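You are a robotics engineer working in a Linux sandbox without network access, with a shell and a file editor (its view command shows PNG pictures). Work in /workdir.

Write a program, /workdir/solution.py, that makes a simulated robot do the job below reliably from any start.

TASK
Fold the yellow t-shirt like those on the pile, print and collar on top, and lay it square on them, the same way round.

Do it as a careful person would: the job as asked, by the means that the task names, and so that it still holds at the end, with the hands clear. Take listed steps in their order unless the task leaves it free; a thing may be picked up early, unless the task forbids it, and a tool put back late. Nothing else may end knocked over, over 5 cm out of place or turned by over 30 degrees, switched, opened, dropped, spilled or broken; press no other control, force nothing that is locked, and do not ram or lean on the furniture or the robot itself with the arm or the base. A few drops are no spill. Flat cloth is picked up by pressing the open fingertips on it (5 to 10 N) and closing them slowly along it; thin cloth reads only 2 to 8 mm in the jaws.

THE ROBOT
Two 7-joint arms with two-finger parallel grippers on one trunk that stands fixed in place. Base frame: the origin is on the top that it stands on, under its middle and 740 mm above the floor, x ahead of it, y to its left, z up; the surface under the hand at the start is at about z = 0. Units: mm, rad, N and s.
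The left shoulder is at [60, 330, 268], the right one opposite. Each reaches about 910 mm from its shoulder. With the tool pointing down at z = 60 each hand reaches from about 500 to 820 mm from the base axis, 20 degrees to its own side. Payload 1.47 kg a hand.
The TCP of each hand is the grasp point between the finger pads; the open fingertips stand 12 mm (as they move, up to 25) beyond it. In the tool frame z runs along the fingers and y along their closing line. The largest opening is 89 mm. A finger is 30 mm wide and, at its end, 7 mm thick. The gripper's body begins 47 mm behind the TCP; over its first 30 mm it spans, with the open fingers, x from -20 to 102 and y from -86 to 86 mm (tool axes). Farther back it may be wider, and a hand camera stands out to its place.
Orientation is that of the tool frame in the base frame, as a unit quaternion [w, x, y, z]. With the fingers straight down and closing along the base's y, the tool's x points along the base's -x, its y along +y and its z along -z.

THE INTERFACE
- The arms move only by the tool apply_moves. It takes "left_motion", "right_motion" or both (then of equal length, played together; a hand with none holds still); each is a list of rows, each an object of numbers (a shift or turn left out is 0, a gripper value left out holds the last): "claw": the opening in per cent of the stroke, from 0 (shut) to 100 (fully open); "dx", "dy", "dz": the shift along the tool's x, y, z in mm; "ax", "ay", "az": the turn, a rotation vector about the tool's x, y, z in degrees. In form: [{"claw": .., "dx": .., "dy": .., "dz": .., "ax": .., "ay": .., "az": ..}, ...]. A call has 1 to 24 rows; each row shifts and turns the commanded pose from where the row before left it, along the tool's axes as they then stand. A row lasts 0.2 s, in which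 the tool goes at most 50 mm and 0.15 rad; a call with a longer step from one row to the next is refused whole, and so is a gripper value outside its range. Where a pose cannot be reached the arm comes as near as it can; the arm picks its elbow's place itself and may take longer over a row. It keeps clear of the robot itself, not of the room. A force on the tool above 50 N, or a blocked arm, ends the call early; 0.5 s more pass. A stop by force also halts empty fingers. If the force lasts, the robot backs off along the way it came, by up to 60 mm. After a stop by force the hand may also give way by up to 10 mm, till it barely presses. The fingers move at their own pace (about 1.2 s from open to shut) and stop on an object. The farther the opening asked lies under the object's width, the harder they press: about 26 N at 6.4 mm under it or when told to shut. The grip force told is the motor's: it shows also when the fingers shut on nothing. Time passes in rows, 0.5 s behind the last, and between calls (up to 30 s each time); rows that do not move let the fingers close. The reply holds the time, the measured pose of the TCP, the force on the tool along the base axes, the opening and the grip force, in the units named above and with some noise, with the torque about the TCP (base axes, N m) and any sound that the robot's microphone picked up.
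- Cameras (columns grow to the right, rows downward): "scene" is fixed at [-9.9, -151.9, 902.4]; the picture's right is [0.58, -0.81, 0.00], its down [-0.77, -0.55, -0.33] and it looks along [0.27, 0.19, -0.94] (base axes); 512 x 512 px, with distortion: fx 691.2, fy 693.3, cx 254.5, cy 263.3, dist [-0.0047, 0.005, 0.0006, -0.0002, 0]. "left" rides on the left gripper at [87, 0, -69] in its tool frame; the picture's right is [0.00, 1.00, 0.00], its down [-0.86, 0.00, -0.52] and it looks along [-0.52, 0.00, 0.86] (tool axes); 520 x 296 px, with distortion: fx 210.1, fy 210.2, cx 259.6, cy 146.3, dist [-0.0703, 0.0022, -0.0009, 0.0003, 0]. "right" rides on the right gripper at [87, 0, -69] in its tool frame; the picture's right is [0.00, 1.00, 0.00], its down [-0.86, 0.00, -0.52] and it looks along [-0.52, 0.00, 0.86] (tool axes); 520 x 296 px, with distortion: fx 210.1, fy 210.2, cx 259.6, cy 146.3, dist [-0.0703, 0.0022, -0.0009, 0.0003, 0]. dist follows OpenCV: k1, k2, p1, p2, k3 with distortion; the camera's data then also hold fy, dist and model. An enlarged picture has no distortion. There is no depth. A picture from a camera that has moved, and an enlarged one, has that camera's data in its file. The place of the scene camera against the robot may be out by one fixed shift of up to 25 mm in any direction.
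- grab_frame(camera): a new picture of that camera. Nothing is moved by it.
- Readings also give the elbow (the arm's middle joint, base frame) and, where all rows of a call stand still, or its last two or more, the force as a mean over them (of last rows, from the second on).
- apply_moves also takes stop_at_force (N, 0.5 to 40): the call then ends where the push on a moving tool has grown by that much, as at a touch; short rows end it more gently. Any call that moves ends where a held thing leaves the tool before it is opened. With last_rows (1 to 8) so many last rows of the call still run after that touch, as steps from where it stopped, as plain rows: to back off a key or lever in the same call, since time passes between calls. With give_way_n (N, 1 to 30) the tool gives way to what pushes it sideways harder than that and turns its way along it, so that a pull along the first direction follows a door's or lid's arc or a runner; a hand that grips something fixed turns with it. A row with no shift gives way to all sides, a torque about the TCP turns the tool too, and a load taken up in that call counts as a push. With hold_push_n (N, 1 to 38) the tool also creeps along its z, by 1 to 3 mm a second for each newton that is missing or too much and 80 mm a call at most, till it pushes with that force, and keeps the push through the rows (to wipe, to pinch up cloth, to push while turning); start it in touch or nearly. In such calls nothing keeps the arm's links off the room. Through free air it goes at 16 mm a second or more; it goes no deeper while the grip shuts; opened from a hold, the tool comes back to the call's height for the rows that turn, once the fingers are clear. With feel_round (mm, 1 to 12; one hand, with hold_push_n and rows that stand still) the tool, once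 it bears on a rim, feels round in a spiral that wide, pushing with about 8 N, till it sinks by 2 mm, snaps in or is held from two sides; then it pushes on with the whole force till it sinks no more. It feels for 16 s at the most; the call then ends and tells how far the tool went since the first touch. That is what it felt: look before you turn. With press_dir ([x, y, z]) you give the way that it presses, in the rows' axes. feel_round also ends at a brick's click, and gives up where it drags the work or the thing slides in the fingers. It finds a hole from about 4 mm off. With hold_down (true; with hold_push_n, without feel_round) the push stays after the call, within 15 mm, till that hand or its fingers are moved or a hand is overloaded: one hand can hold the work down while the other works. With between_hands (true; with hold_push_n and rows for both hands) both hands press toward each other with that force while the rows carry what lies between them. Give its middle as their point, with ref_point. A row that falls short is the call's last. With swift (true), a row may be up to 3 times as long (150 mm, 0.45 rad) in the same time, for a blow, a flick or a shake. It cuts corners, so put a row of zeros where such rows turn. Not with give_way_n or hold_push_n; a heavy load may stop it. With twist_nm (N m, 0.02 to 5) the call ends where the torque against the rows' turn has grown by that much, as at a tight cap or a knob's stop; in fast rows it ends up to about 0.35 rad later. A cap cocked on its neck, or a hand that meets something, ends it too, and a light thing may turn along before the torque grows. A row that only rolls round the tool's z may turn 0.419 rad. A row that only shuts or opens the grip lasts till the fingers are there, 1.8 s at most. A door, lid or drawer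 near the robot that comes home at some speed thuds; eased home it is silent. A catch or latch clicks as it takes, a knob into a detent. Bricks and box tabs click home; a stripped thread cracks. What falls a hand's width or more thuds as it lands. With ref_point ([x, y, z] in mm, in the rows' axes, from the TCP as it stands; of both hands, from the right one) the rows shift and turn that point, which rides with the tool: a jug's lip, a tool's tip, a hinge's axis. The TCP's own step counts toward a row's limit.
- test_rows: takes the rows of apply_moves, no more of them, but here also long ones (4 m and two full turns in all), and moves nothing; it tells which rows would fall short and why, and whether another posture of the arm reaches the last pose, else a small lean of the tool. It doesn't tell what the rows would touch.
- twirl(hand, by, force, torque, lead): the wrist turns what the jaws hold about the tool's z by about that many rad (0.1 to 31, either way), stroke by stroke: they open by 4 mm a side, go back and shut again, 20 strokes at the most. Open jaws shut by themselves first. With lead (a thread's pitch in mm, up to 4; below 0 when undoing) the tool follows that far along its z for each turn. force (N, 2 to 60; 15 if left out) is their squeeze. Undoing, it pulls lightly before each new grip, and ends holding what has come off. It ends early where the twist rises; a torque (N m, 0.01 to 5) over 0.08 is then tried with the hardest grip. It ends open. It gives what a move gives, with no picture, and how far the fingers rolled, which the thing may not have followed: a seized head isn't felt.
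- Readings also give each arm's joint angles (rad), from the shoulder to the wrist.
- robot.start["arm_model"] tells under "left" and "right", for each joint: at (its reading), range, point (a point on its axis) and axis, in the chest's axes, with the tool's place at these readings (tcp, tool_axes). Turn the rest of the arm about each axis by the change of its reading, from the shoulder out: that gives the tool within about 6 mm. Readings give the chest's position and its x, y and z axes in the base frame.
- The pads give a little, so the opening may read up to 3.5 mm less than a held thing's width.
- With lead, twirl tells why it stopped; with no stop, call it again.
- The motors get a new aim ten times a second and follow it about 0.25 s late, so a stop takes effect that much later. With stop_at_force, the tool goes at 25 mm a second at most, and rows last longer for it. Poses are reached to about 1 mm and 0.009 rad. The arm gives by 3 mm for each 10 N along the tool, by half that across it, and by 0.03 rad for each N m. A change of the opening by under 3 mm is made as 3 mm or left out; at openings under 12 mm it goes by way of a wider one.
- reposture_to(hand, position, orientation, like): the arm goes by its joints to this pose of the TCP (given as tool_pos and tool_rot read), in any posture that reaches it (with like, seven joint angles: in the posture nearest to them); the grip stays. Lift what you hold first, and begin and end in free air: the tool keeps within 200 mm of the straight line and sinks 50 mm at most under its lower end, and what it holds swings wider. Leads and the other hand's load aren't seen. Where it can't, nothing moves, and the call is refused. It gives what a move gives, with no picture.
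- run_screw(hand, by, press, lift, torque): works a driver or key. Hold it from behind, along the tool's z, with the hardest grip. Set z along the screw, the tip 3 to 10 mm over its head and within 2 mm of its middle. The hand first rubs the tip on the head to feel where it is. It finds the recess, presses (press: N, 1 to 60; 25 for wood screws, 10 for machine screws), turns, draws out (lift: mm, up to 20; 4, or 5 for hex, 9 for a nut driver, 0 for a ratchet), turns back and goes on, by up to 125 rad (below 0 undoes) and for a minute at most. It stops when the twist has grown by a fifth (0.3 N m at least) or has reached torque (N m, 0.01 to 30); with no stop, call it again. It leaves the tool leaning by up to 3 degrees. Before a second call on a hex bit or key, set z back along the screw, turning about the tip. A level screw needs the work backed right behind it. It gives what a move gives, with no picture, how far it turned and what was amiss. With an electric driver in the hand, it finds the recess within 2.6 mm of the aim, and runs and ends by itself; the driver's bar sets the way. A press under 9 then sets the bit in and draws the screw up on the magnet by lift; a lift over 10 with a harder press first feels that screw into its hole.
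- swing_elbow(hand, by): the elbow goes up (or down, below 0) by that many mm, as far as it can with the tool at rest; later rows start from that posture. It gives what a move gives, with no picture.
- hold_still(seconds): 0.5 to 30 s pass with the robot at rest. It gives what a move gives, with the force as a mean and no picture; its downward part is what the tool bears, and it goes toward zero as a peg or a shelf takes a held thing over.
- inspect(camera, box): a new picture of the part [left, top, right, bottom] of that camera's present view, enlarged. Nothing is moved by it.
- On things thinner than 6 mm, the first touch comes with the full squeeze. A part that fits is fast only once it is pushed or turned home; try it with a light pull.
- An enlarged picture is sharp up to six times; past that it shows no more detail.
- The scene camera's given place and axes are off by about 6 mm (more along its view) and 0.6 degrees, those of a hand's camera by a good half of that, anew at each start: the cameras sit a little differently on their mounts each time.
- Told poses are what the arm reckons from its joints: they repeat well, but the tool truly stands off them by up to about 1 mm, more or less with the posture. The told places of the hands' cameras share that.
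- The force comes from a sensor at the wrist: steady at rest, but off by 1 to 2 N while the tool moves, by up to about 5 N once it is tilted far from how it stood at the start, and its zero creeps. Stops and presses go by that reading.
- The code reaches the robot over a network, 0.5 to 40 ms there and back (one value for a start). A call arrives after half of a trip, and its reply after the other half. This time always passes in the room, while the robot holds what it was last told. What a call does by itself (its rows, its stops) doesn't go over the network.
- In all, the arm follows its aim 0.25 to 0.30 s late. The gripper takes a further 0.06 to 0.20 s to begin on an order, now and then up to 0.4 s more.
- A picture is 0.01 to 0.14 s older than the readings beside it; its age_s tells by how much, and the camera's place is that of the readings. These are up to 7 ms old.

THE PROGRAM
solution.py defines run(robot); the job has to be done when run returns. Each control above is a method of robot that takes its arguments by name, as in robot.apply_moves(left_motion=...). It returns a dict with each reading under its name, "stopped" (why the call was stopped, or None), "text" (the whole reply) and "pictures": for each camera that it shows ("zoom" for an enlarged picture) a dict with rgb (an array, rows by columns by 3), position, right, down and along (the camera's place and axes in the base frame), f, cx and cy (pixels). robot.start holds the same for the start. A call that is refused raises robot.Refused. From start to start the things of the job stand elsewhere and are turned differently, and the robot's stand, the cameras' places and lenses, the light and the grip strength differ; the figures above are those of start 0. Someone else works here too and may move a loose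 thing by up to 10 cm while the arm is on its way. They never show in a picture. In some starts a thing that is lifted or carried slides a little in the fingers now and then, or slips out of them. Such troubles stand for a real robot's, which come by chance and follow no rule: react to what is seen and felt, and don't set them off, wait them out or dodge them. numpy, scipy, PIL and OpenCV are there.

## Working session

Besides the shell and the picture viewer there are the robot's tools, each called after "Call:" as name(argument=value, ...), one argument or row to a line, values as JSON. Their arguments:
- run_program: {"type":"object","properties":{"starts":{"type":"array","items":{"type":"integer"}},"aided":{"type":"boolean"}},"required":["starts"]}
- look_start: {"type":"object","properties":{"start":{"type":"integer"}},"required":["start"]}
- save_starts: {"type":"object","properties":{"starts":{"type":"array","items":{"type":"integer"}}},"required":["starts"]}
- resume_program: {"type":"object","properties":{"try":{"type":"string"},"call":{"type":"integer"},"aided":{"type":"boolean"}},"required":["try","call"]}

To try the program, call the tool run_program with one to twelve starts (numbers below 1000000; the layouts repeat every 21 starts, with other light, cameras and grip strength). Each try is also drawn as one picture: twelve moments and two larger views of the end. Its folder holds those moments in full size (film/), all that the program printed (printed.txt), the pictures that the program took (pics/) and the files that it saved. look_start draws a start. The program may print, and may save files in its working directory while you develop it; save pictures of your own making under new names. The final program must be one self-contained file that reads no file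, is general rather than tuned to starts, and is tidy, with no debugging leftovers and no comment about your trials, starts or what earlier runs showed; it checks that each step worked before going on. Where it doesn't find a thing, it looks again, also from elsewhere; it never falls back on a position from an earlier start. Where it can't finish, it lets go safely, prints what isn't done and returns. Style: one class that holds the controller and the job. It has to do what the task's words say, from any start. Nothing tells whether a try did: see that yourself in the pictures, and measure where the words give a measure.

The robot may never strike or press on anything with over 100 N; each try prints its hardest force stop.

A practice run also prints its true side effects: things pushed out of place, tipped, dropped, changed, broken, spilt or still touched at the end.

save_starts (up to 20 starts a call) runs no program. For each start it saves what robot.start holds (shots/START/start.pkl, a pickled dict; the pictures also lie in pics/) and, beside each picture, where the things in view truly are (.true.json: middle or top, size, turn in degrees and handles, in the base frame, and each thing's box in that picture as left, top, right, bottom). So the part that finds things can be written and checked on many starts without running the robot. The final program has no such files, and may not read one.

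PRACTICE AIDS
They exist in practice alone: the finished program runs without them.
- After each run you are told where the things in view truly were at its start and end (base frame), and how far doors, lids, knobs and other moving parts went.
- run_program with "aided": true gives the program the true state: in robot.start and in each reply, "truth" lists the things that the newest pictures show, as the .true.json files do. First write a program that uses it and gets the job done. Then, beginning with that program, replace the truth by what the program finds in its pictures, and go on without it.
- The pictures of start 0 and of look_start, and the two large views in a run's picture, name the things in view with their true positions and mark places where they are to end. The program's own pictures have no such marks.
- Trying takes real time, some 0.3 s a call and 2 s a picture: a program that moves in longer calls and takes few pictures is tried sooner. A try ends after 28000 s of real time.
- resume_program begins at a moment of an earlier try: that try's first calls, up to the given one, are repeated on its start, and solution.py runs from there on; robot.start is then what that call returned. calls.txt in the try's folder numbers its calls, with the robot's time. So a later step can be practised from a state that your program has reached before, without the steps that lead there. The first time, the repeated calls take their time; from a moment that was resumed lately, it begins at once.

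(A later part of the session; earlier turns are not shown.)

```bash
    def nip(self, cloth, tip, reach=36.0):
        """Where to pinch a corner of the cloth, and the closing line across it."""
        points = cloth.points[cloth.points[:, 0] < self.far - 8]
        distances = length(points - tip)
        place = points[distances < distances.min() + reach].mean(0)
        inward = points[distances < distances.min() + 2 * reach].mean(0) - place
        return place, heading(inward) + 90

    @staticmethod
    def far_ends(cloth):
        """The two points of the outline that lie farthest apart, the left one first."""
        hull = cv2.convexHull(cloth.outline.astype(np.float32))[:, 0].astype(float)
        distances = length(hull[:, None] - hull)
        return sorted(hull[list(np.unravel_index(distances.argmax(), distances.shape))], key=lambda end: -end[1])

    @staticmethod
    def find_hem(cloth):
        """The hem's right and left corner, seen toward the collar, if the hem lies free."""
        corners = cv2.approxPolyDP(cloth.outline.astype(np.float32), 5.0, True)[:, 0].astype(float)
        best, least = None, 0.16
        for right, left in product(corners, repeat=2):
            width = length(left - right)
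            if not 0.85 < width / SHIRT_WIDTH < 1.08:
                continue
            lie = Lie((left + right) / 2, -across(direction(left - right)))
            along, aside = local(lie, cloth.points).T
            inside = (along > -12) & (along < 150) & (abs(aside) < width / 2 + 8 + 0.2 * along)
            stray = np.sum((along < 150) & ~inside) / 150
            unfilled = [max(1 - np.sum(inside & (along < depth)) * CELL ** 2 / (depth * width), 0)
                        for depth in (40, 150)]
            misfit = 3 * stray * CELL ** 2 / width + 0.5 * unfilled[0] + unfilled[1]
            if misfit < least:
                best, least = lie, misfit
        if best is None:
            return None
        points = local(best, cloth.outline)
        return [cloth.outline[(points @ [-1, side]).argmax()] for side in (-1, 1)]

    @staticmethod
    def edges(lie, cloth, start, end):
        """The right and the left edge of the cloth between two distances from the hem."""
        along, aside = local(lie, cloth.points).T
        band = aside[(along >= start) & (along < end)]
        return np.array([band.min(), band.max()]) if len(band) else np.zeros(2)

    @staticmethod
    def top_edge(lie, cloth, asides):
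        along, aside = local(lie, cloth.points).T
        return np.array([along[abs(aside - at) < 3].max(initial=0) for at in asides])

    def spread_lie(self, cloth, hem):
        """The middle line of a shirt that lies spread from hem to collar, else None."""
        lie = Lie(np.mean(hem, axis=0), -across(direction(hem[1] - hem[0])))
        sides = np.array([self.edges(lie, cloth, start, start + 20) for start in range(20, 200, 20)])
        slope, offset = np.polyfit(np.arange(30, 200, 20), sides.mean(1), 1)
        guess = offset + slope * 300
        top = self.top_edge(lie, cloth, guess + np.arange(-150, 151, 3))
        lopsided = [np.std(top[at:at + 35] - top[at:at - 35:-1]) for at in range(35, 66)]
        neck = guess + 3 * (np.argmin(lopsided) - 15)
        origin = placed(lie, 0, offset)
        lie = Lie(origin, direction(placed(lie, SHIRT_LENGTH, (2 * neck + guess) / 3) - origin))
        top = self.top_edge(lie, cloth, [-115, -55, 55, 115]) / SHIRT_LENGTH
        halves = np.array([self.edges(lie, cloth, start, start + 20) for start in range(20, 340, 20)]) * [-1, 1]
        if (top > [0.87, 0.95, 0.95, 0.87]).all() and top.max() < 1.06 and halves.min() > 0.41 * SHIRT_WIDTH:
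            return lie
        return None

E
cat > src/6_job.py <<'E'
    # ------------------------------------------------------------ room on the table

    def pile_side(self, pile=None):
        return 1 if (pile or self.pile).centre[1] > 0 else -1

    def room(self, pile):
        """How far the free part of the table reaches toward the pile's side."""
        return np.min(self.pile_side(pile) * pile_corners(pile)[:, 1]) - 30

    def middle_line(self):
        return min(360.0, self.far - 185)

    def room_needed(self):
        return np.interp(self.middle_line(), [275, 350], [190, 135])

    def work_centre(self):
        collar = min(self.room(self.pile), self.room_needed() + 30)
        return np.array([self.middle_line(), self.pile_side() * (collar - SHIRT_LENGTH / 2)])

    # ------------------------------------------------------------------- spreading

    def trail(self, cloth, tip):
        """Lifts the shirt by one corner and draws it out, so that its lowest corner trails."""
        place, jaws = self.nip(cloth, tip)
        middle = np.array([min(390.0, self.far - 130), self.work_centre()[1] - 30 * self.pile_side()])
        choices = []
        for hand in sorted(HANDS, key=lambda hand: length(SHOULDER[hand][:2] - place - [0, 0])):
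            for way in (-SIDE[hand], SIDE[hand]):
                start = middle - [0, 250 * way]
                course = [(place, 130), ((place + start) / 2, 400), (start, 540), (start + [0, 170 * way], 350),
                          (start + [0, 370 * way], 150), (start + [0, 530 * way], 25)]
                choices.append([self.approach({hand: (place, jaws)}),
                                [{hand: Way(above(*point), bias=0.4)} for point in course]])
        grasp, draw = self.best_plan(choices, self.pile)
        self.pinch(grasp, 50)
        self.glide(draw)
        end = self.aim[next(iter(draw))][:2]
        self.release()
        self.spot = middle
        return end

    def stretch(self, most):
        """Draws the hands apart until the cloth between them is taut. Returns how far each went."""
        before = {hand: self.aim[hand].copy() for hand in HANDS}
        outward = direction((before["left"] - before["right"]) * [1, 1, 0, 0, 0, 0])
        self.glide({hand: [before[hand] + SIDE[hand] * most * outward] for hand in HANDS}, 10, stop_at_force=2.5)
        return length((self.aim["left"] - self.aim["right"])[:2]) / 2 - length((before["left"] - before["right"])[:2]) / 2

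    def spread(self, cloth, tips):
        """Lifts the shirt by two corners, pulls it taut and lays it down away from the robot."""
        spots = dict(zip(HANDS, sorted((self.nip(cloth, tip) for tip in tips), key=lambda spot: -spot[0][1])))
        apart = spots["left"][0] - spots["right"][0]
        centre, line, span = spots["right"][0] + apart / 2, heading(apart), length(apart)
        jaws = [spots[hand][1] - line for hand in HANDS]
        end = min(self.far - 45, 490.0)
        y = self.work_centre()[1] - 30 * self.pile_side()
        wide = max(span, 460.0)

        def both(x, z, width):
            return self.pair(np.array([x, y]), z, 90, width, jaws, 0.02, bias=0.4)

        grasp, lift, taut, lay = self.best_plan([[
            self.approach(spots),
            [self.pair(centre, 120, line, span - 10, jaws), both(end - 160, 380, span - 10)],
            [both(end - 160, 380, wide)],
            [both(end - 280, 350, wide), both(end - 280, 290, wide), both(end - 110, 140, wide), both(end, 22, wide)],
        ]], self.pile)
        self.pinch(grasp)
        self.glide(lift)
        self.stretch(max(490 - span, 30) / 2)
        slack = (wide - (self.aim["left"][1] - self.aim["right"][1])) / 2 + 3
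        self.glide({hand: np.vstack([taut[hand], lay[hand]]) - SIDE[hand] * slack * np.eye(6)[1] for hand in HANDS}, 38)
        held = [self.aim[hand][:2] for hand in HANDS]
        self.release((10, 0))
        self.spot = np.array([end - 150, y])
        return held

    def lay_out(self, cloth, hem, face_up):
        """Lifts the shirt by the hem's corners and lays it print down, the collar toward the pile."""
        body = -across(direction(hem[1] - hem[0]))
        inward = across(body)
        places = [hem[0] + 18 * (body + inward), hem[1] + 18 * (body - inward)]
        places = [np.minimum(place, [self.far - 15, np.inf]) for place in places]
        centre, span = np.mean(places, axis=0), length(places[1] - places[0]) + 2
        goal = Lie(self.work_centre(), np.array([0.0, self.pile_side()]))
        choices = []
        for order in (1, -1):
            line = 90 + wrap(heading(order * inward) - 90)
            if abs(line - 90) > 115:
                continue
            last = 90 + wrap(heading(order * across(goal.axis)) + 180 * face_up - 90)
            jaws = (-45, 45) if order == 1 else (45, -45)
            jaws = (-jaws[0], -jaws[1])
            spots = {hand: (place, line + turn) for hand, place, turn in zip(HANDS, places[::-order], jaws)}
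            crest = np.array([self.middle_line() + 20, 0.0])
            lift = [self.pair(centre + 40 * body, 120, line, span, jaws),
                    self.pair((centre + 100 * body + crest) / 2, 340, line, span, jaws, 0.05),
                    self.pair(crest, 440, (line + last) / 2, span, jaws, 0.05),
                    self.pair(placed(goal, SHIRT_LENGTH / 2 - 70, 0), 440, last, span, jaws, 0.05)]
            lay = [self.pair(placed(goal, SHIRT_LENGTH / 2 - back, 0), z, last, span, jaws)
                   for back, z in ((0, 420), (20, 380), (210, 225), (340, 90))]
            lay.append(self.pair(placed(goal, 20 - SHIRT_LENGTH / 2, 0), 16, last, span, jaws, 0.3, 0.2 * goal.axis))
            choices.append((abs(line - last) + abs(line - 90), [self.approach(spots), lift, lay]))
        choices = [stages for _, stages in sorted(choices, key=lambda choice: choice[0])]
        grasp, lift, lay = self.best_plan(choices, self.pile)
        self.pinch(grasp)
        self.glide(lift)
        self.glide(lay, 36)
        self.release(-8 * goal.axis)
        self.spot = goal.origin

    def upper_corners(self, cloth, held):
        raise NotImplementedError

    def flatten(self):
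        """Works on the shirt until it lies spread and print down. Returns the cloth and its lie."""
        trails, spreads, held = 0, 0, []
        for _ in range(22):
            cloth = self.see_shirt()
            hem = self.find_hem(cloth)
            ends = self.far_ends(cloth)
            try:
                if hem:
                    lie = self.spread_lie(cloth, hem)
                    if lie and cloth.print_area < 1500 and self.lies_ready(lie):
                        return cloth, lie
                    self.lay_out(cloth, hem, cloth.print_area > 1500 if lie else not 100 < cloth.print_area < 1500)
                    trails, spreads, held = 0, 0, []
                elif 0 < spreads < 3 and len(held) == 2:
                    held = self.spread(cloth, self.upper_corners(cloth, held))
                    spreads += 1
                elif trails >= 2 and length(ends[0] - ends[1]) > 440:
                    held = self.spread(cloth, ends)
                    trails, spreads = 0, 1
                else:
                    origin = held[0] if len(held) == 1 else cloth.points.mean(0)
                    held = [self.trail(cloth, cloth.outline[length(cloth.outline - origin).argmax()])]
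                    trails, spreads = trails + 1, 0
            except Mishap as mishap:
                self.note(mishap)
                self.recover()
        raise Mishap("the shirt would not lie flat")

    def lies_ready(self, lie):
        middle = placed(lie, SHIRT_LENGTH / 2, 0)
        return lie.axis[1] * self.pile_side() > 0.96 and (abs(middle - self.work_centre()) < [35, 60]).all()

    def note(self, *words):
        pass

    # --------------------------------------------------------------------- folding

    def fold_side(self, cloth, lie, side, crease):
        """Turns one side with its sleeve over onto the back, with the crease that far off the middle."""
        points = local(lie, cloth.outline[cloth.outline[:, 0] < self.far - 4]) * [1, side]
        corner = points[(points @ [-1, 1]).argmax()]
        sleeve = points[(points @ [0.5, 0.87]).argmax()]
        picks = [corner + [19, -18], local(lie, self.nip(cloth, placed(lie, *sleeve * [1, side]), 34)[0]) * [1, side]]
        picks.sort(key=lambda pick: -placed(lie, *pick)[1])
        inward = -side * across(lie.axis)
        starts = {hand: placed(lie, *pick * [1, side]) for hand, pick in zip(HANDS, picks)}
        ways = {hand: max(2 * (pick[1] - crease) - SIDE_BEND, 60) for hand, pick in zip(HANDS, picks)}
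        arc = [{hand: Way(above(starts[hand] + share * ways[hand] * inward, rise * ways[hand] + z),
                          heading(inward), 0.5, -lean * inward, 3.0) for hand in HANDS}
               for share, rise, z, lean in ((0.12, 0.28, 5, 0.1), (0.5, 0.46, 12, 0.2), (0.87, 0.22, 16, 0.3),
                                            (1, 0, 22, 0.3))]
        spots = {hand: (starts[hand], heading(inward)) for hand in HANDS}
        grasp, turn = self.best_plan([[self.approach(spots), arc]], self.pile)
        self.pinch(grasp, 40)
        self.glide(turn, 25)
        self.release(8 * inward, 35)

    def fold_sides(self, cloth, lie):
        """Folds the spread shirt into a strip as wide as the pile. Returns the cloth and its lie."""
        half = self.pile.width / 2 - 5
        first = 1 if across(lie.axis)[0] > 0 else -1
        self.fold_side(cloth, lie, first, half)
        cloth = self.see_shirt()
        self.fold_side(cloth, lie, -first, half)
        cloth = self.see_shirt()
        starts = np.arange(20, 380, 20)
        sides = np.array([self.edges(lie, cloth, start, start + 20) for start in starts])
        slope, offset = np.polyfit(starts + 10, sides.mean(1), 1)
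        lie = Lie(placed(lie, 0, offset), direction(lie.axis + slope * across(lie.axis)))
        lie = Lie(placed(lie, np.percentile(local(lie, cloth.points)[:, 0], 1) - 3, 0), lie.axis)
        self.note("strip", np.diff(sides).ravel().round(), sides.mean(1).round())
        return cloth, lie

    def stacking(self, lie, picks, total, pile):
        """The stages that carry the strip by its shoulders and lay it, folded in half, on a pile."""
        target = pile_lie(pile)
        last = 90 + wrap(pile.collar, 180)
        order = 1 if abs(wrap(last - pile.collar - 90)) > 90 else -1
        line = 90 + wrap(heading(order * across(lie.axis)) - 90)
        line = line if abs(line - last) < 180 else line - 360 * np.sign(line - last)
        places = [placed(lie, *pick) for pick in picks[::-order]]
        centre, span = np.mean(places, axis=0), length(places[0] - places[1]) + 3
        hang = np.mean(picks, axis=0)[0]
        collar = pile.length / 2 - 3
        hem = total - MIDDLE_BEND - 3 * collar
        finish = collar - (total - hang)
        jaws = (90, 90)
        start = placed(target, hem - 25, 0)
        crest = np.array([max(centre[0], start[0], 390.0), (centre[1] - 60 * lie.axis[1] + start[1]) / 2])
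        lift = [self.pair(centre - 30 * lie.axis, 130, line, span, jaws),
                self.pair(centre - 80 * lie.axis, 340, line, span, jaws, 0.05),
                self.pair(crest, pile.top + hang + 35, (line + 3 * last) / 4, span, jaws, 0.05),
                self.pair(start, pile.top + hang + 25, last, span, jaws, 0.05)]
        lower = [self.pair(placed(target, hem - back, 0), pile.top + hang - drop, last, span, jaws)
                 for back, drop in ((25, -5), (110, 85), (205, 190))]
        over = [self.pair(placed(target, finish - back, 0), pile.top + z, last, span, jaws, 0.3, -lean * target.axis, 2)
                for back, z, lean in ((130, 165, 0.2), (50, 95, 0.4), (0, 36, 0.5))]
        spots = {hand: (place, line + turn) for hand, place, turn in zip(HANDS, places, jaws)}
        return [self.approach(spots), lift, lower + over]

    def stack(self, cloth, lie):
        sides = self.edges(lie, cloth, SHIRT_LENGTH - 75, SHIRT_LENGTH - 40) + [14, -14]
        picks = np.stack([self.top_edge(lie, cloth, sides) - 15, sides], axis=1)
        picks[:, 0] = picks[:, 0].mean()
        total = local(lie, cloth.points)[:, 0].max()
        self.check_pile()
        if self.plan(self.stacking(lie, picks, total, self.pile), self.pile).strain > BEARABLE:
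            self.bring_pile(cloth)
        grasp, lift, lay = self.best_plan([self.stacking(lie, picks, total, self.pile)], self.pile)
        self.pinch(grasp)
        self.glide(lift, 40)
        self.glide(lay, 28)
        self.release(22 * unit(self.pile.collar))

    # ------------------------------------------------------------ sliding the pile

    def shoving(self, pile, shift):
        """The stages for either hand, and the claw, to push the pile straight by a shift."""
        face = min(pile.collar + np.arange(0, 360, 90), key=lambda turn: unit(turn) @ shift)
        inward = -unit(face)
        depth, breadth = (pile.length, pile.width)[::1 if abs(wrap(face - pile.collar, 180)) < 45 else -1]
        offset = -depth / 2 * (across(inward) @ shift) / (inward @ shift)
        offset = np.clip(offset, 50 - breadth / 2, breadth / 2 - 50)
        claw = min(100.0, (breadth - 2 * abs(offset) - 40) / 0.889)
        touch = pile.centre - (depth / 2 + np.interp(claw, [50, 100], [13, 9])) * inward + offset * across(inward)
        low = np.interp(claw, [50, 75, 100], [9, 5.5, -1])
        course = [(touch - 45 * inward, 120), (touch - 28 * inward, low), (touch, low), (touch + shift, low),
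                  (touch + shift - 25 * inward, low), (touch + shift - 50 * inward, 130)]
        hands = sorted(HANDS, key=lambda hand: -SIDE[hand] * (touch + shift / 2)[1])
        ways = [[{hand: Way(above(*point), face + 90, 10.0, 0.4 * inward, 20.0)} for point in course] for hand in hands]
        return [[points[:2], points[2:4], points[4:]] for points in ways], claw

    def shove(self, pile, shift):
        choices, claw = self.shoving(pile, shift)
        reach, push, leave = self.best_plan(choices, None)
        self.hover(reach, claw)
        self.glide(reach, 30)
        self.glide(push, 18)
        self.glide(leave, 30)

    def slides_clear(self, pile, shift, cloth):
        for share in np.linspace(0.1, 1, 10):
            moved = pile._replace(centre=pile.centre + share * shift)
            if (pile_distance(moved, COLUMNS[:, :2]) - COLUMNS[:, 2]).min() < 10:
                return False
            if share > 0.3 and pile_distance(moved, cloth.outline[::4]).min() < 15:
                return False
        return pile_corners(moved)[:, 0].max() < max(self.far - 5, pile_corners(pile)[:, 0].max())

    def bring_pile(self, cloth):
        """Slides the pile beside the work place, where both hands can lay the shirt on it."""
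        pile, options = self.pile, []
        for face, slant, way in product(range(0, 360, 90), range(-30, 31, 5), range(40, 520, 20)):
            shift = way * unit(pile.collar + face + slant)
            moved = pile._replace(centre=pile.centre + shift)
            ideal = [min(360.0, self.far - 135), 320 * self.pile_side(moved)]
            if self.room(moved) >= self.room_needed() + 10 and length(moved.centre - ideal) < 170:
                options.append((length(moved.centre - ideal) / 50 + way / 300 + (slant / 25) ** 2, moved))
        tried = []
        for _, moved in sorted(options, key=lambda option: option[0]):
            shift = moved.centre - pile.centre
            if len(tried) > 7 or any(length(shift - other) < 25 for other in tried) \
                    or not self.slides_clear(pile, shift, cloth):
                continue
            tried.append(shift)
            if self.can_stack(moved) and self.can_shove(pile, shift) and self.can_shove(moved, -shift):
                self.home = self.home or pile
                self.shove(pile, shift)
                self.pile = moved
                self.check_pile()
                return
        raise Mishap("there is no place for the pile within reach of both hands")

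    def can_shove(self, pile, shift):
        return any(self.plan(stages, None).strain < BEARABLE for stages in self.shoving(pile, shift)[0])

    def can_stack(self, pile):
        side = self.pile_side(pile)
        lie = Lie(np.array([self.middle_line(), side * (self.room_needed() - SHIRT_LENGTH)]), np.array([0.0, side]))
        picks = np.array([[SHIRT_LENGTH - 32, -76], [SHIRT_LENGTH - 32, 76]])
        return self.plan(self.stacking(lie, picks, SHIRT_LENGTH, pile), pile).strain < BEARABLE - 0.2

    def return_pile(self):
        """Slides the pile, with the shirt on it, back to where it stood."""
        if self.home is None:
            return
        self.shove(self.pile, self.home.centre - self.pile.centre)
        self.pile = self.home

    # --------------------------------------------------------------------- the job

    def run(self):
        self.find_pile()
        if self.room(self.pile) < self.room_needed():
            self.bring_pile(self.see_shirt())
        cloth, lie = self.flatten()
        cloth, lie = self.fold_sides(cloth, lie)
        self.stack(cloth, lie)
        self.look(self.pile.centre, 450.0)
        self.return_pile()
        self.look(self.pile.centre, 450.0)
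        self.rest()


def run(robot):
    ShirtFolder(robot).run()
E
cat > dev/build.sh <<'E'
cd /workdir; cat src/1_head.py src/2_init.py src/3_plan.py src/4_move.py src/5_see.py src/6_job.py > dev/job.py
E
bash dev/build.sh; cat > dev/offline.py <<'E'
import sys,time; sys.path.insert(0,'/workdir/dev')
import job
from job import *
from cam import load
np.set_printoptions(precision=2,suppress=True,linewidth=170)
A=lambda *a:np.array(a,float)
LAY={0:(680,-900,600,265,-425,-96),1:(675,-620,880,204,-80,-104),2:(565,-510,990,221,534,91),3:(565,-715,780,318,348,111),4:(565,-790,685,351,310,89),5:(560,-800,700,326,253,120),6:(565,-480,1010,218,549,61),7:(565,-700,800,326,321,91),8:(665,-585,890,259,-148,-62),9:(565,-405,1100,290,692,75),10:(580,-900,590,277,111,79),11:(560,-700,800,364,349,76),12:(670,-790,700,287,-416,-79),13:(515,-450,1050,213,640,83),14:(530,-650,850,296,491,98),15:(462,-595,895,290,512,81),16:(565,-600,900,268,455,80),17:(565,-600,900,277,402,97),18:(565,-650,850,328,388,73),19:(462,-795,700,274,281,82),20:(562,-900,600,263,88,105)}
class Off(ShirtFolder):
    def __init__(s,k=4):
        s.cells = ORIGIN + CELL * np.moveaxis(np.indices(GRID), 0, -1)
        f,a,b,x,y,t=LAY[k]; s.far=f; s.ends=(a,b); s.pile=Pile(A(x,y),wrap(t+90),229,189,62); s.home=None; s.holding=set(); s.aim={h:s.rest_pose(h) for h in HANDS}; s.log=[]
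    def plan(s,st,pile):
        p=super().plan(st,pile); s.log.append((p,pile)); return p
    def pinch(s,*a): pass
    def hover(s,*a): pass
    def glide(s,p,*a,**k):
        for h in p: s.aim[h]=np.array(p[h][-1])
    def release(s,*a): pass
    def stretch(s,m): pass
    def check_pile(s): pass
    def report(s,tag,verbose=.45):
        from why import why
        out=f"{tag}:"+','.join(f"{p.cost:.0f}/{p.strain:.2f}" for p,_ in s.log)
        if s.log and min(p.strain for p,_ in s.log)>verbose:
            p,pile=min(s.log,key=lambda a:a[0].strain); p=p._replace(paths={h:np.vstack([q[h] for q in p.paths]) for h in p.paths[0]})
            out+='\n   '+why(s,p,pile,vars(job))+'\n  '
        s.log=[]; return out
    def shape(s,poly):
        m=np.zeros(GRID,np.uint8); cv2.fillPoly(m,[((np.array(poly)-ORIGIN)/CELL)[:,::-1].astype(np.int32)],1)
        c=cv2.findContours(m,cv2.RETR_EXTERNAL,cv2.CHAIN_APPROX_NONE)[0][0]
        return Cloth(s.cells[m>0],ORIGIN+CELL*c[:,0,::-1],0)
    def tee(s,lie,half):
        return s.shape([placed(lie,t,a) for t,a in half]+[placed(lie,t,-a) for t,a in half[::-1]])
FLAT=[(0,159),(240,159),(250,190),(350,190),(385,135),(425,58),(418,10)]
STRIP=[(0,90),(405,90),(425,58),(418,10)]
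SLEEVED=[(0,159),(240,159),(300,240),(320,230)]
def attempt(f,*a):
    try: return f(*a)
    except Mishap as m: print('MISHAP',m)
if __name__=='__main__':
  for k in map(int,sys.argv[1:]):
    t=time.time(); j=Off(k); o=[f'== {k}']; s=j.pile_side()
    hy={1:200,8:180}.get(k,j.pile.centre[1]-s*330); heap=j.shape([A(300,hy)+110*unit(a) for a in range(0,360,30)])
    if j.room(j.pile)<j.room_needed(): attempt(j.bring_pile,heap); o.append(j.report(f'bring {j.pile.centre.round()}'))
    s=j.pile_side(); w=j.work_centre(); o.append(f'work {w}')
    attempt(j.trail,heap,A(200,hy+40)); o.append(j.report('trail'))
    y=w[1]-30*s; x=min(390,j.far-130); long=j.shape([(x,y-260),(x+60,y),(x,y+250),(x-60,y)])
    for e in j.far_ends(long): attempt(j.trail,long,e); o.append(j.report('trail'))
    attempt(j.spread,long,j.far_ends(long)); o.append(j.report('spread'))
    end=min(j.far-45,490); c=j.tee(Lie(A(end-310,y),A(1,0)),SLEEVED)
    for q in (1,-1): attempt(j.spread,c,[A(end-300,y+q*120),A(end,y-q*240)]); o.append(j.report('spread2'))
    for up in (True,False): attempt(j.lay_out,c,j.find_hem(c),up); o.append(j.report('lay'))
    lie=Lie(w-A(0,s*212),A(0,s)); c=j.tee(lie,FLAT); hem=j.find_hem(c); l2=j.spread_lie(c,hem)
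    attempt(j.lay_out,c,hem,True); o.append(j.report('flip'))
    for q in (1,-1): attempt(j.fold_side,c,l2,q,89); o.append(j.report('fold'))
    attempt(j.stack,j.tee(lie,STRIP),lie); o.append(j.report(f'stack {j.pile.centre.round()}'))
    print(' '.join(o),f'{time.time()-t:.0f}s',flush=True)
E
python3 dev/offline.py 4 0 & python3 dev/offline.py 19 9; wait
```

```text
== 4 work [360.  -47.5] trail:0/0.00 trail:0/0.00 trail:0/0.00 spread:1/0.02 spread2:2/0.01 spread2:2/0.01 lay:11/0.31 lay:11/0.31 flip:5/0.01 fold:5/0.11 fold:3/0.02 stack [351. 310.]:12/0.01,12/0.01 8s
== 19 bring [312. 352.]:20/0.44,15/0.14,1/0.03,0/0.00,1/0.03 work [277.    -0.38] trail:0/0.00 trail:0/0.00 trail:0/0.01 spread:0/0.01 spread2:1/0.01 spread2:1/0.02 lay:19/0.18 lay:18/0.13 flip:5/0.02 fold:9/0.16 fold:4/0.02 stack [312. 352.]:23/0.16,23/0.16 9s
== 0 work [360.   47.5] trail:0/0.00 trail:0/0.00 trail:0/0.00 spread:2/0.01 spread2:3/0.04 spread2:2/0.00 lay:11/0.25 lay:11/0.25 flip:5/0.01 fold:3/0.02 fold:5/0.10 stack [ 265. -425.]:16/0.16,16/0.16 7s
MISHAP there is no place for the pile within reach of both hands
== 9 work [360.  -47.5] trail:4/0.10 trail:0/0.00 trail:0/0.00 spread:1/0.02 spread2:2/0.01 spread2:2/0.01 lay:11/0.31 lay:11/0.31 flip:5/0.01 fold:5/0.11 fold:3/0.02 stack [290. 692.]:11830/230.99,13/0.16,0/0.00,501/46.32,2315/91.63,13/0.10,0/0.00,757/71.87,2317/91.84,11/0.03,0/0.00,655/61.91,2310/91.84,13/0.02,0/0.00,428/39.32,2304/91.63,15/0.18,0/0.00,931/89.10,2330/92.44,14/0.03,0/0.00,1028/98.54,2327/92.44,12/0.05,0/0.00,256/21.82,2228/87.94,13/0.03,0/0.00,729/69.12,2311/91.84 17s
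```

```bash
cd /workdir; ls; ls src dev; wc -l src/*; cat dev/build.sh; cat src/1_head.py src/2_init.py
```

```text
dev
pics
runs
shots
solution.py
src
start0
tmp
dev:
__pycache__
base.py
build.sh
cam.py
grid.py
job.py
kin.py
last.sh
lib.py
multi.py
offline.py
sheet.py
why.py

src:
1_head.py
2_init.py
3_plan.py
4_move.py
5_see.py
6_job.py
  146 src/1_head.py
   14 src/2_init.py
  208 src/3_plan.py
  144 src/4_move.py
  240 src/5_see.py
  321 src/6_job.py
 1073 total
cd /workdir; cat src/1_head.py src/2_init.py src/3_plan.py src/4_move.py src/5_see.py src/6_job.py > dev/job.py
"""Spreads a crumpled t-shirt, folds it with two hands and lays it on the pile.

Lengths are in mm and angles in degrees, but for joint angles (rad). A pose is
[x, y, z, yaw, pitch, roll] of the shut fingertips; at zero angles the fingers
point down and the hand's camera is on the far side.
"""
from collections import namedtuple
from itertools import product

import cv2
import numpy as np
from scipy import ndimage
from scipy.spatial.transform import Rotation

HANDS = ("left", "right")
SIDE = {"left": 1, "right": -1}
OTHER = {"left": "right", "right": "left"}

# The arms. The left one counts joints 1, 3, 5 and 7 the other way round.
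SHOULDER = {hand: np.array([60.0, 330.0 * SIDE[hand], 268.0]) for hand in HANDS}
SENSE = {"left": np.array([-1, 1, -1, 1, -1, 1, -1]), "right": np.ones(7)}
LINKS = np.array([[0, 0, 0], [0, 0, 0], [52.5, 0, 293], [-77.5, 0, 342.5],
                  [0, 0, 0], [-76, 0, 0], [0, 0, 247]])
FLANGE = np.diag([-1.0, -1.0, 1.0])
JOINT_LOW = np.array([-2.5, -1.7, -2.5, 0.9, -2.0, 0.35, -2.8])
JOINT_HIGH = np.array([2.5, 1.8, 2.5, 2.9, 2.0, 2.5, 2.8])
FINGER = 25.0

# Balls that cover an arm: link, centre in that link's axes, radius.
BALLS = np.array([
    [2, 0, 0, 0, 78], [2, 0, 0, 110, 60], [2, 10, 0, 205, 58], [3, 0, 0, 0, 62],
    [3, -60, 0, 85, 55], [3, -77, 0, 170, 48], [3, -77, 0, 255, 50], [5, 0, 0, 0, 55],
    [6, 0, 0, 0, 50], [6, 0, 0, 65, 46], [6, 0, 20, 130, 42], [6, 0, -20, 130, 42],
    [6, 0, 42, 188, 24], [6, 0, -42, 188, 24], [6, -50, 0, 140, 24], [6, -85, 0, 175, 26]])
RADII = BALLS[:, 4].astype(np.float32)
WRIST = 7

# Upright things on the table (x, y, radius, height) and how far the arms may swing.
COLUMNS = np.array([[60, 330, 64, 200], [60, -330, 64, 200], [5, 0, 52, 260], [-25, 0, 22, 900]])
REAR_LIMIT, FRONT_LIMIT, SIDE_ROOM, TABLE_DEPTH = -150.0, 665.0, 250.0, 730.0

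# The tool orientations among which a path is chosen.
YAWS = np.arange(-180, 181, 15.0)
PITCHES = np.arange(-60, 61, 12.0)
ROLLS = np.arange(-36, 37, 12.0)

# A plan is run only if its strain stays under this.
BEARABLE = 0.6

# The grid on which pictures are laid flat.
CELL = 2.0
ORIGIN = np.array([0.0, -960.0])
GRID = (360, 1060)

# The shirt: its length, the width of its body, and the cloth that a fold's bend takes up.
SHIRT_LENGTH, SHIRT_WIDTH = 425.0, 318.0
SIDE_BEND, MIDDLE_BEND = 28.0, 30.0

# A point of a route: the fingertips' place, the heading of the closing line and
# the horizontal direction of the fingers, each with its weight. A firm closing
# line (1 or more) is also kept level.
Way = namedtuple("Way", "tip jaws firm lean bias", defaults=(0.0, 0.0, (0.0, 0.0), 1.0))
Plan = namedtuple("Plan", "cost strain paths")
Pile = namedtuple("Pile", "centre collar length width top")
Cloth = namedtuple("Cloth", "points outline print_area")
Lie = namedtuple("Lie", "origin axis")


class Mishap(Exception):
    """A step did not work out."""


def unit(angle):
    return np.array([np.cos(np.radians(angle)), np.sin(np.radians(angle))])


def heading(vector):
    vector = np.asarray(vector)
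    return np.degrees(np.arctan2(vector[..., 1], vector[..., 0]))


def wrap(angle, span=360.0):
    return (angle + span / 2) % span - span / 2


def length(vector):
    return np.sqrt(np.sum(np.square(vector), axis=-1))


def direction(vector):
    return vector / (length(vector)[..., None] + 1e-9)


def across(vector):
    return np.array([-vector[1], vector[0]])


def above(point, z):
    return np.array([point[0], point[1], z], float)


def excess(amount):
    return np.square(np.maximum(amount, 0))


def spin(axis, angle):
    """Rotation matrices about one coordinate axis; angle in rad."""
    first, second = (axis + 1) % 3, (axis + 2) % 3
    matrix = np.zeros(np.shape(angle) + (3, 3))
    matrix[..., axis, axis] = 1
    matrix[..., first, first] = matrix[..., second, second] = np.cos(angle)
    matrix[..., second, first] = np.sin(angle)
    matrix[..., first, second] = -matrix[..., second, first]
    return matrix


def tool_frame(pose):
    """The TCP and the tool's axes of a pose."""
    yaw, pitch, roll = np.moveaxis(np.radians(pose[..., 3:]), -1, 0)
    axes = spin(2, yaw) @ spin(1, pitch) @ spin(0, roll + np.pi)
    return pose[..., :3] - FINGER * axes[..., 2], axes


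def local(lie, points):
    """Points as seen from the middle of the hem: toward the collar, and to the left of that."""
    return (points - lie.origin) @ np.array([lie.axis, across(lie.axis)]).T


def placed(lie, along, aside):
    return lie.origin + along * lie.axis + aside * across(lie.axis)


def pile_lie(pile):
    return Lie(pile.centre, unit(pile.collar))


def pile_corners(pile, margin=0.0):
    return np.array([placed(pile_lie(pile), a * (pile.length / 2 + margin), b * (pile.width / 2 + margin))
                     for a, b in ((1, 1), (1, -1), (-1, -1), (-1, 1))])


def pile_distance(pile, points):
    """How far points lie outside the pile's outline."""
    return length(np.maximum(abs(local(pile_lie(pile), points)) - [pile.length / 2, pile.width / 2], 0))


class ShirtFolder:
    """The controller of both arms, and the job."""

    def __init__(self, robot):
        self.robot = robot
        self.now = robot.hold_still(seconds=0.5)
        self.aim = {hand: self.measured(hand) for hand in HANDS}
        self.cells = ORIGIN + CELL * np.moveaxis(np.indices(GRID), 0, -1)
        self.far, self.ends = 600.0, (-400.0, 600.0)
        self.pile = None
        self.home = None
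        self.spot = np.array([330.0, 0.0])
        self.holding = set()
```

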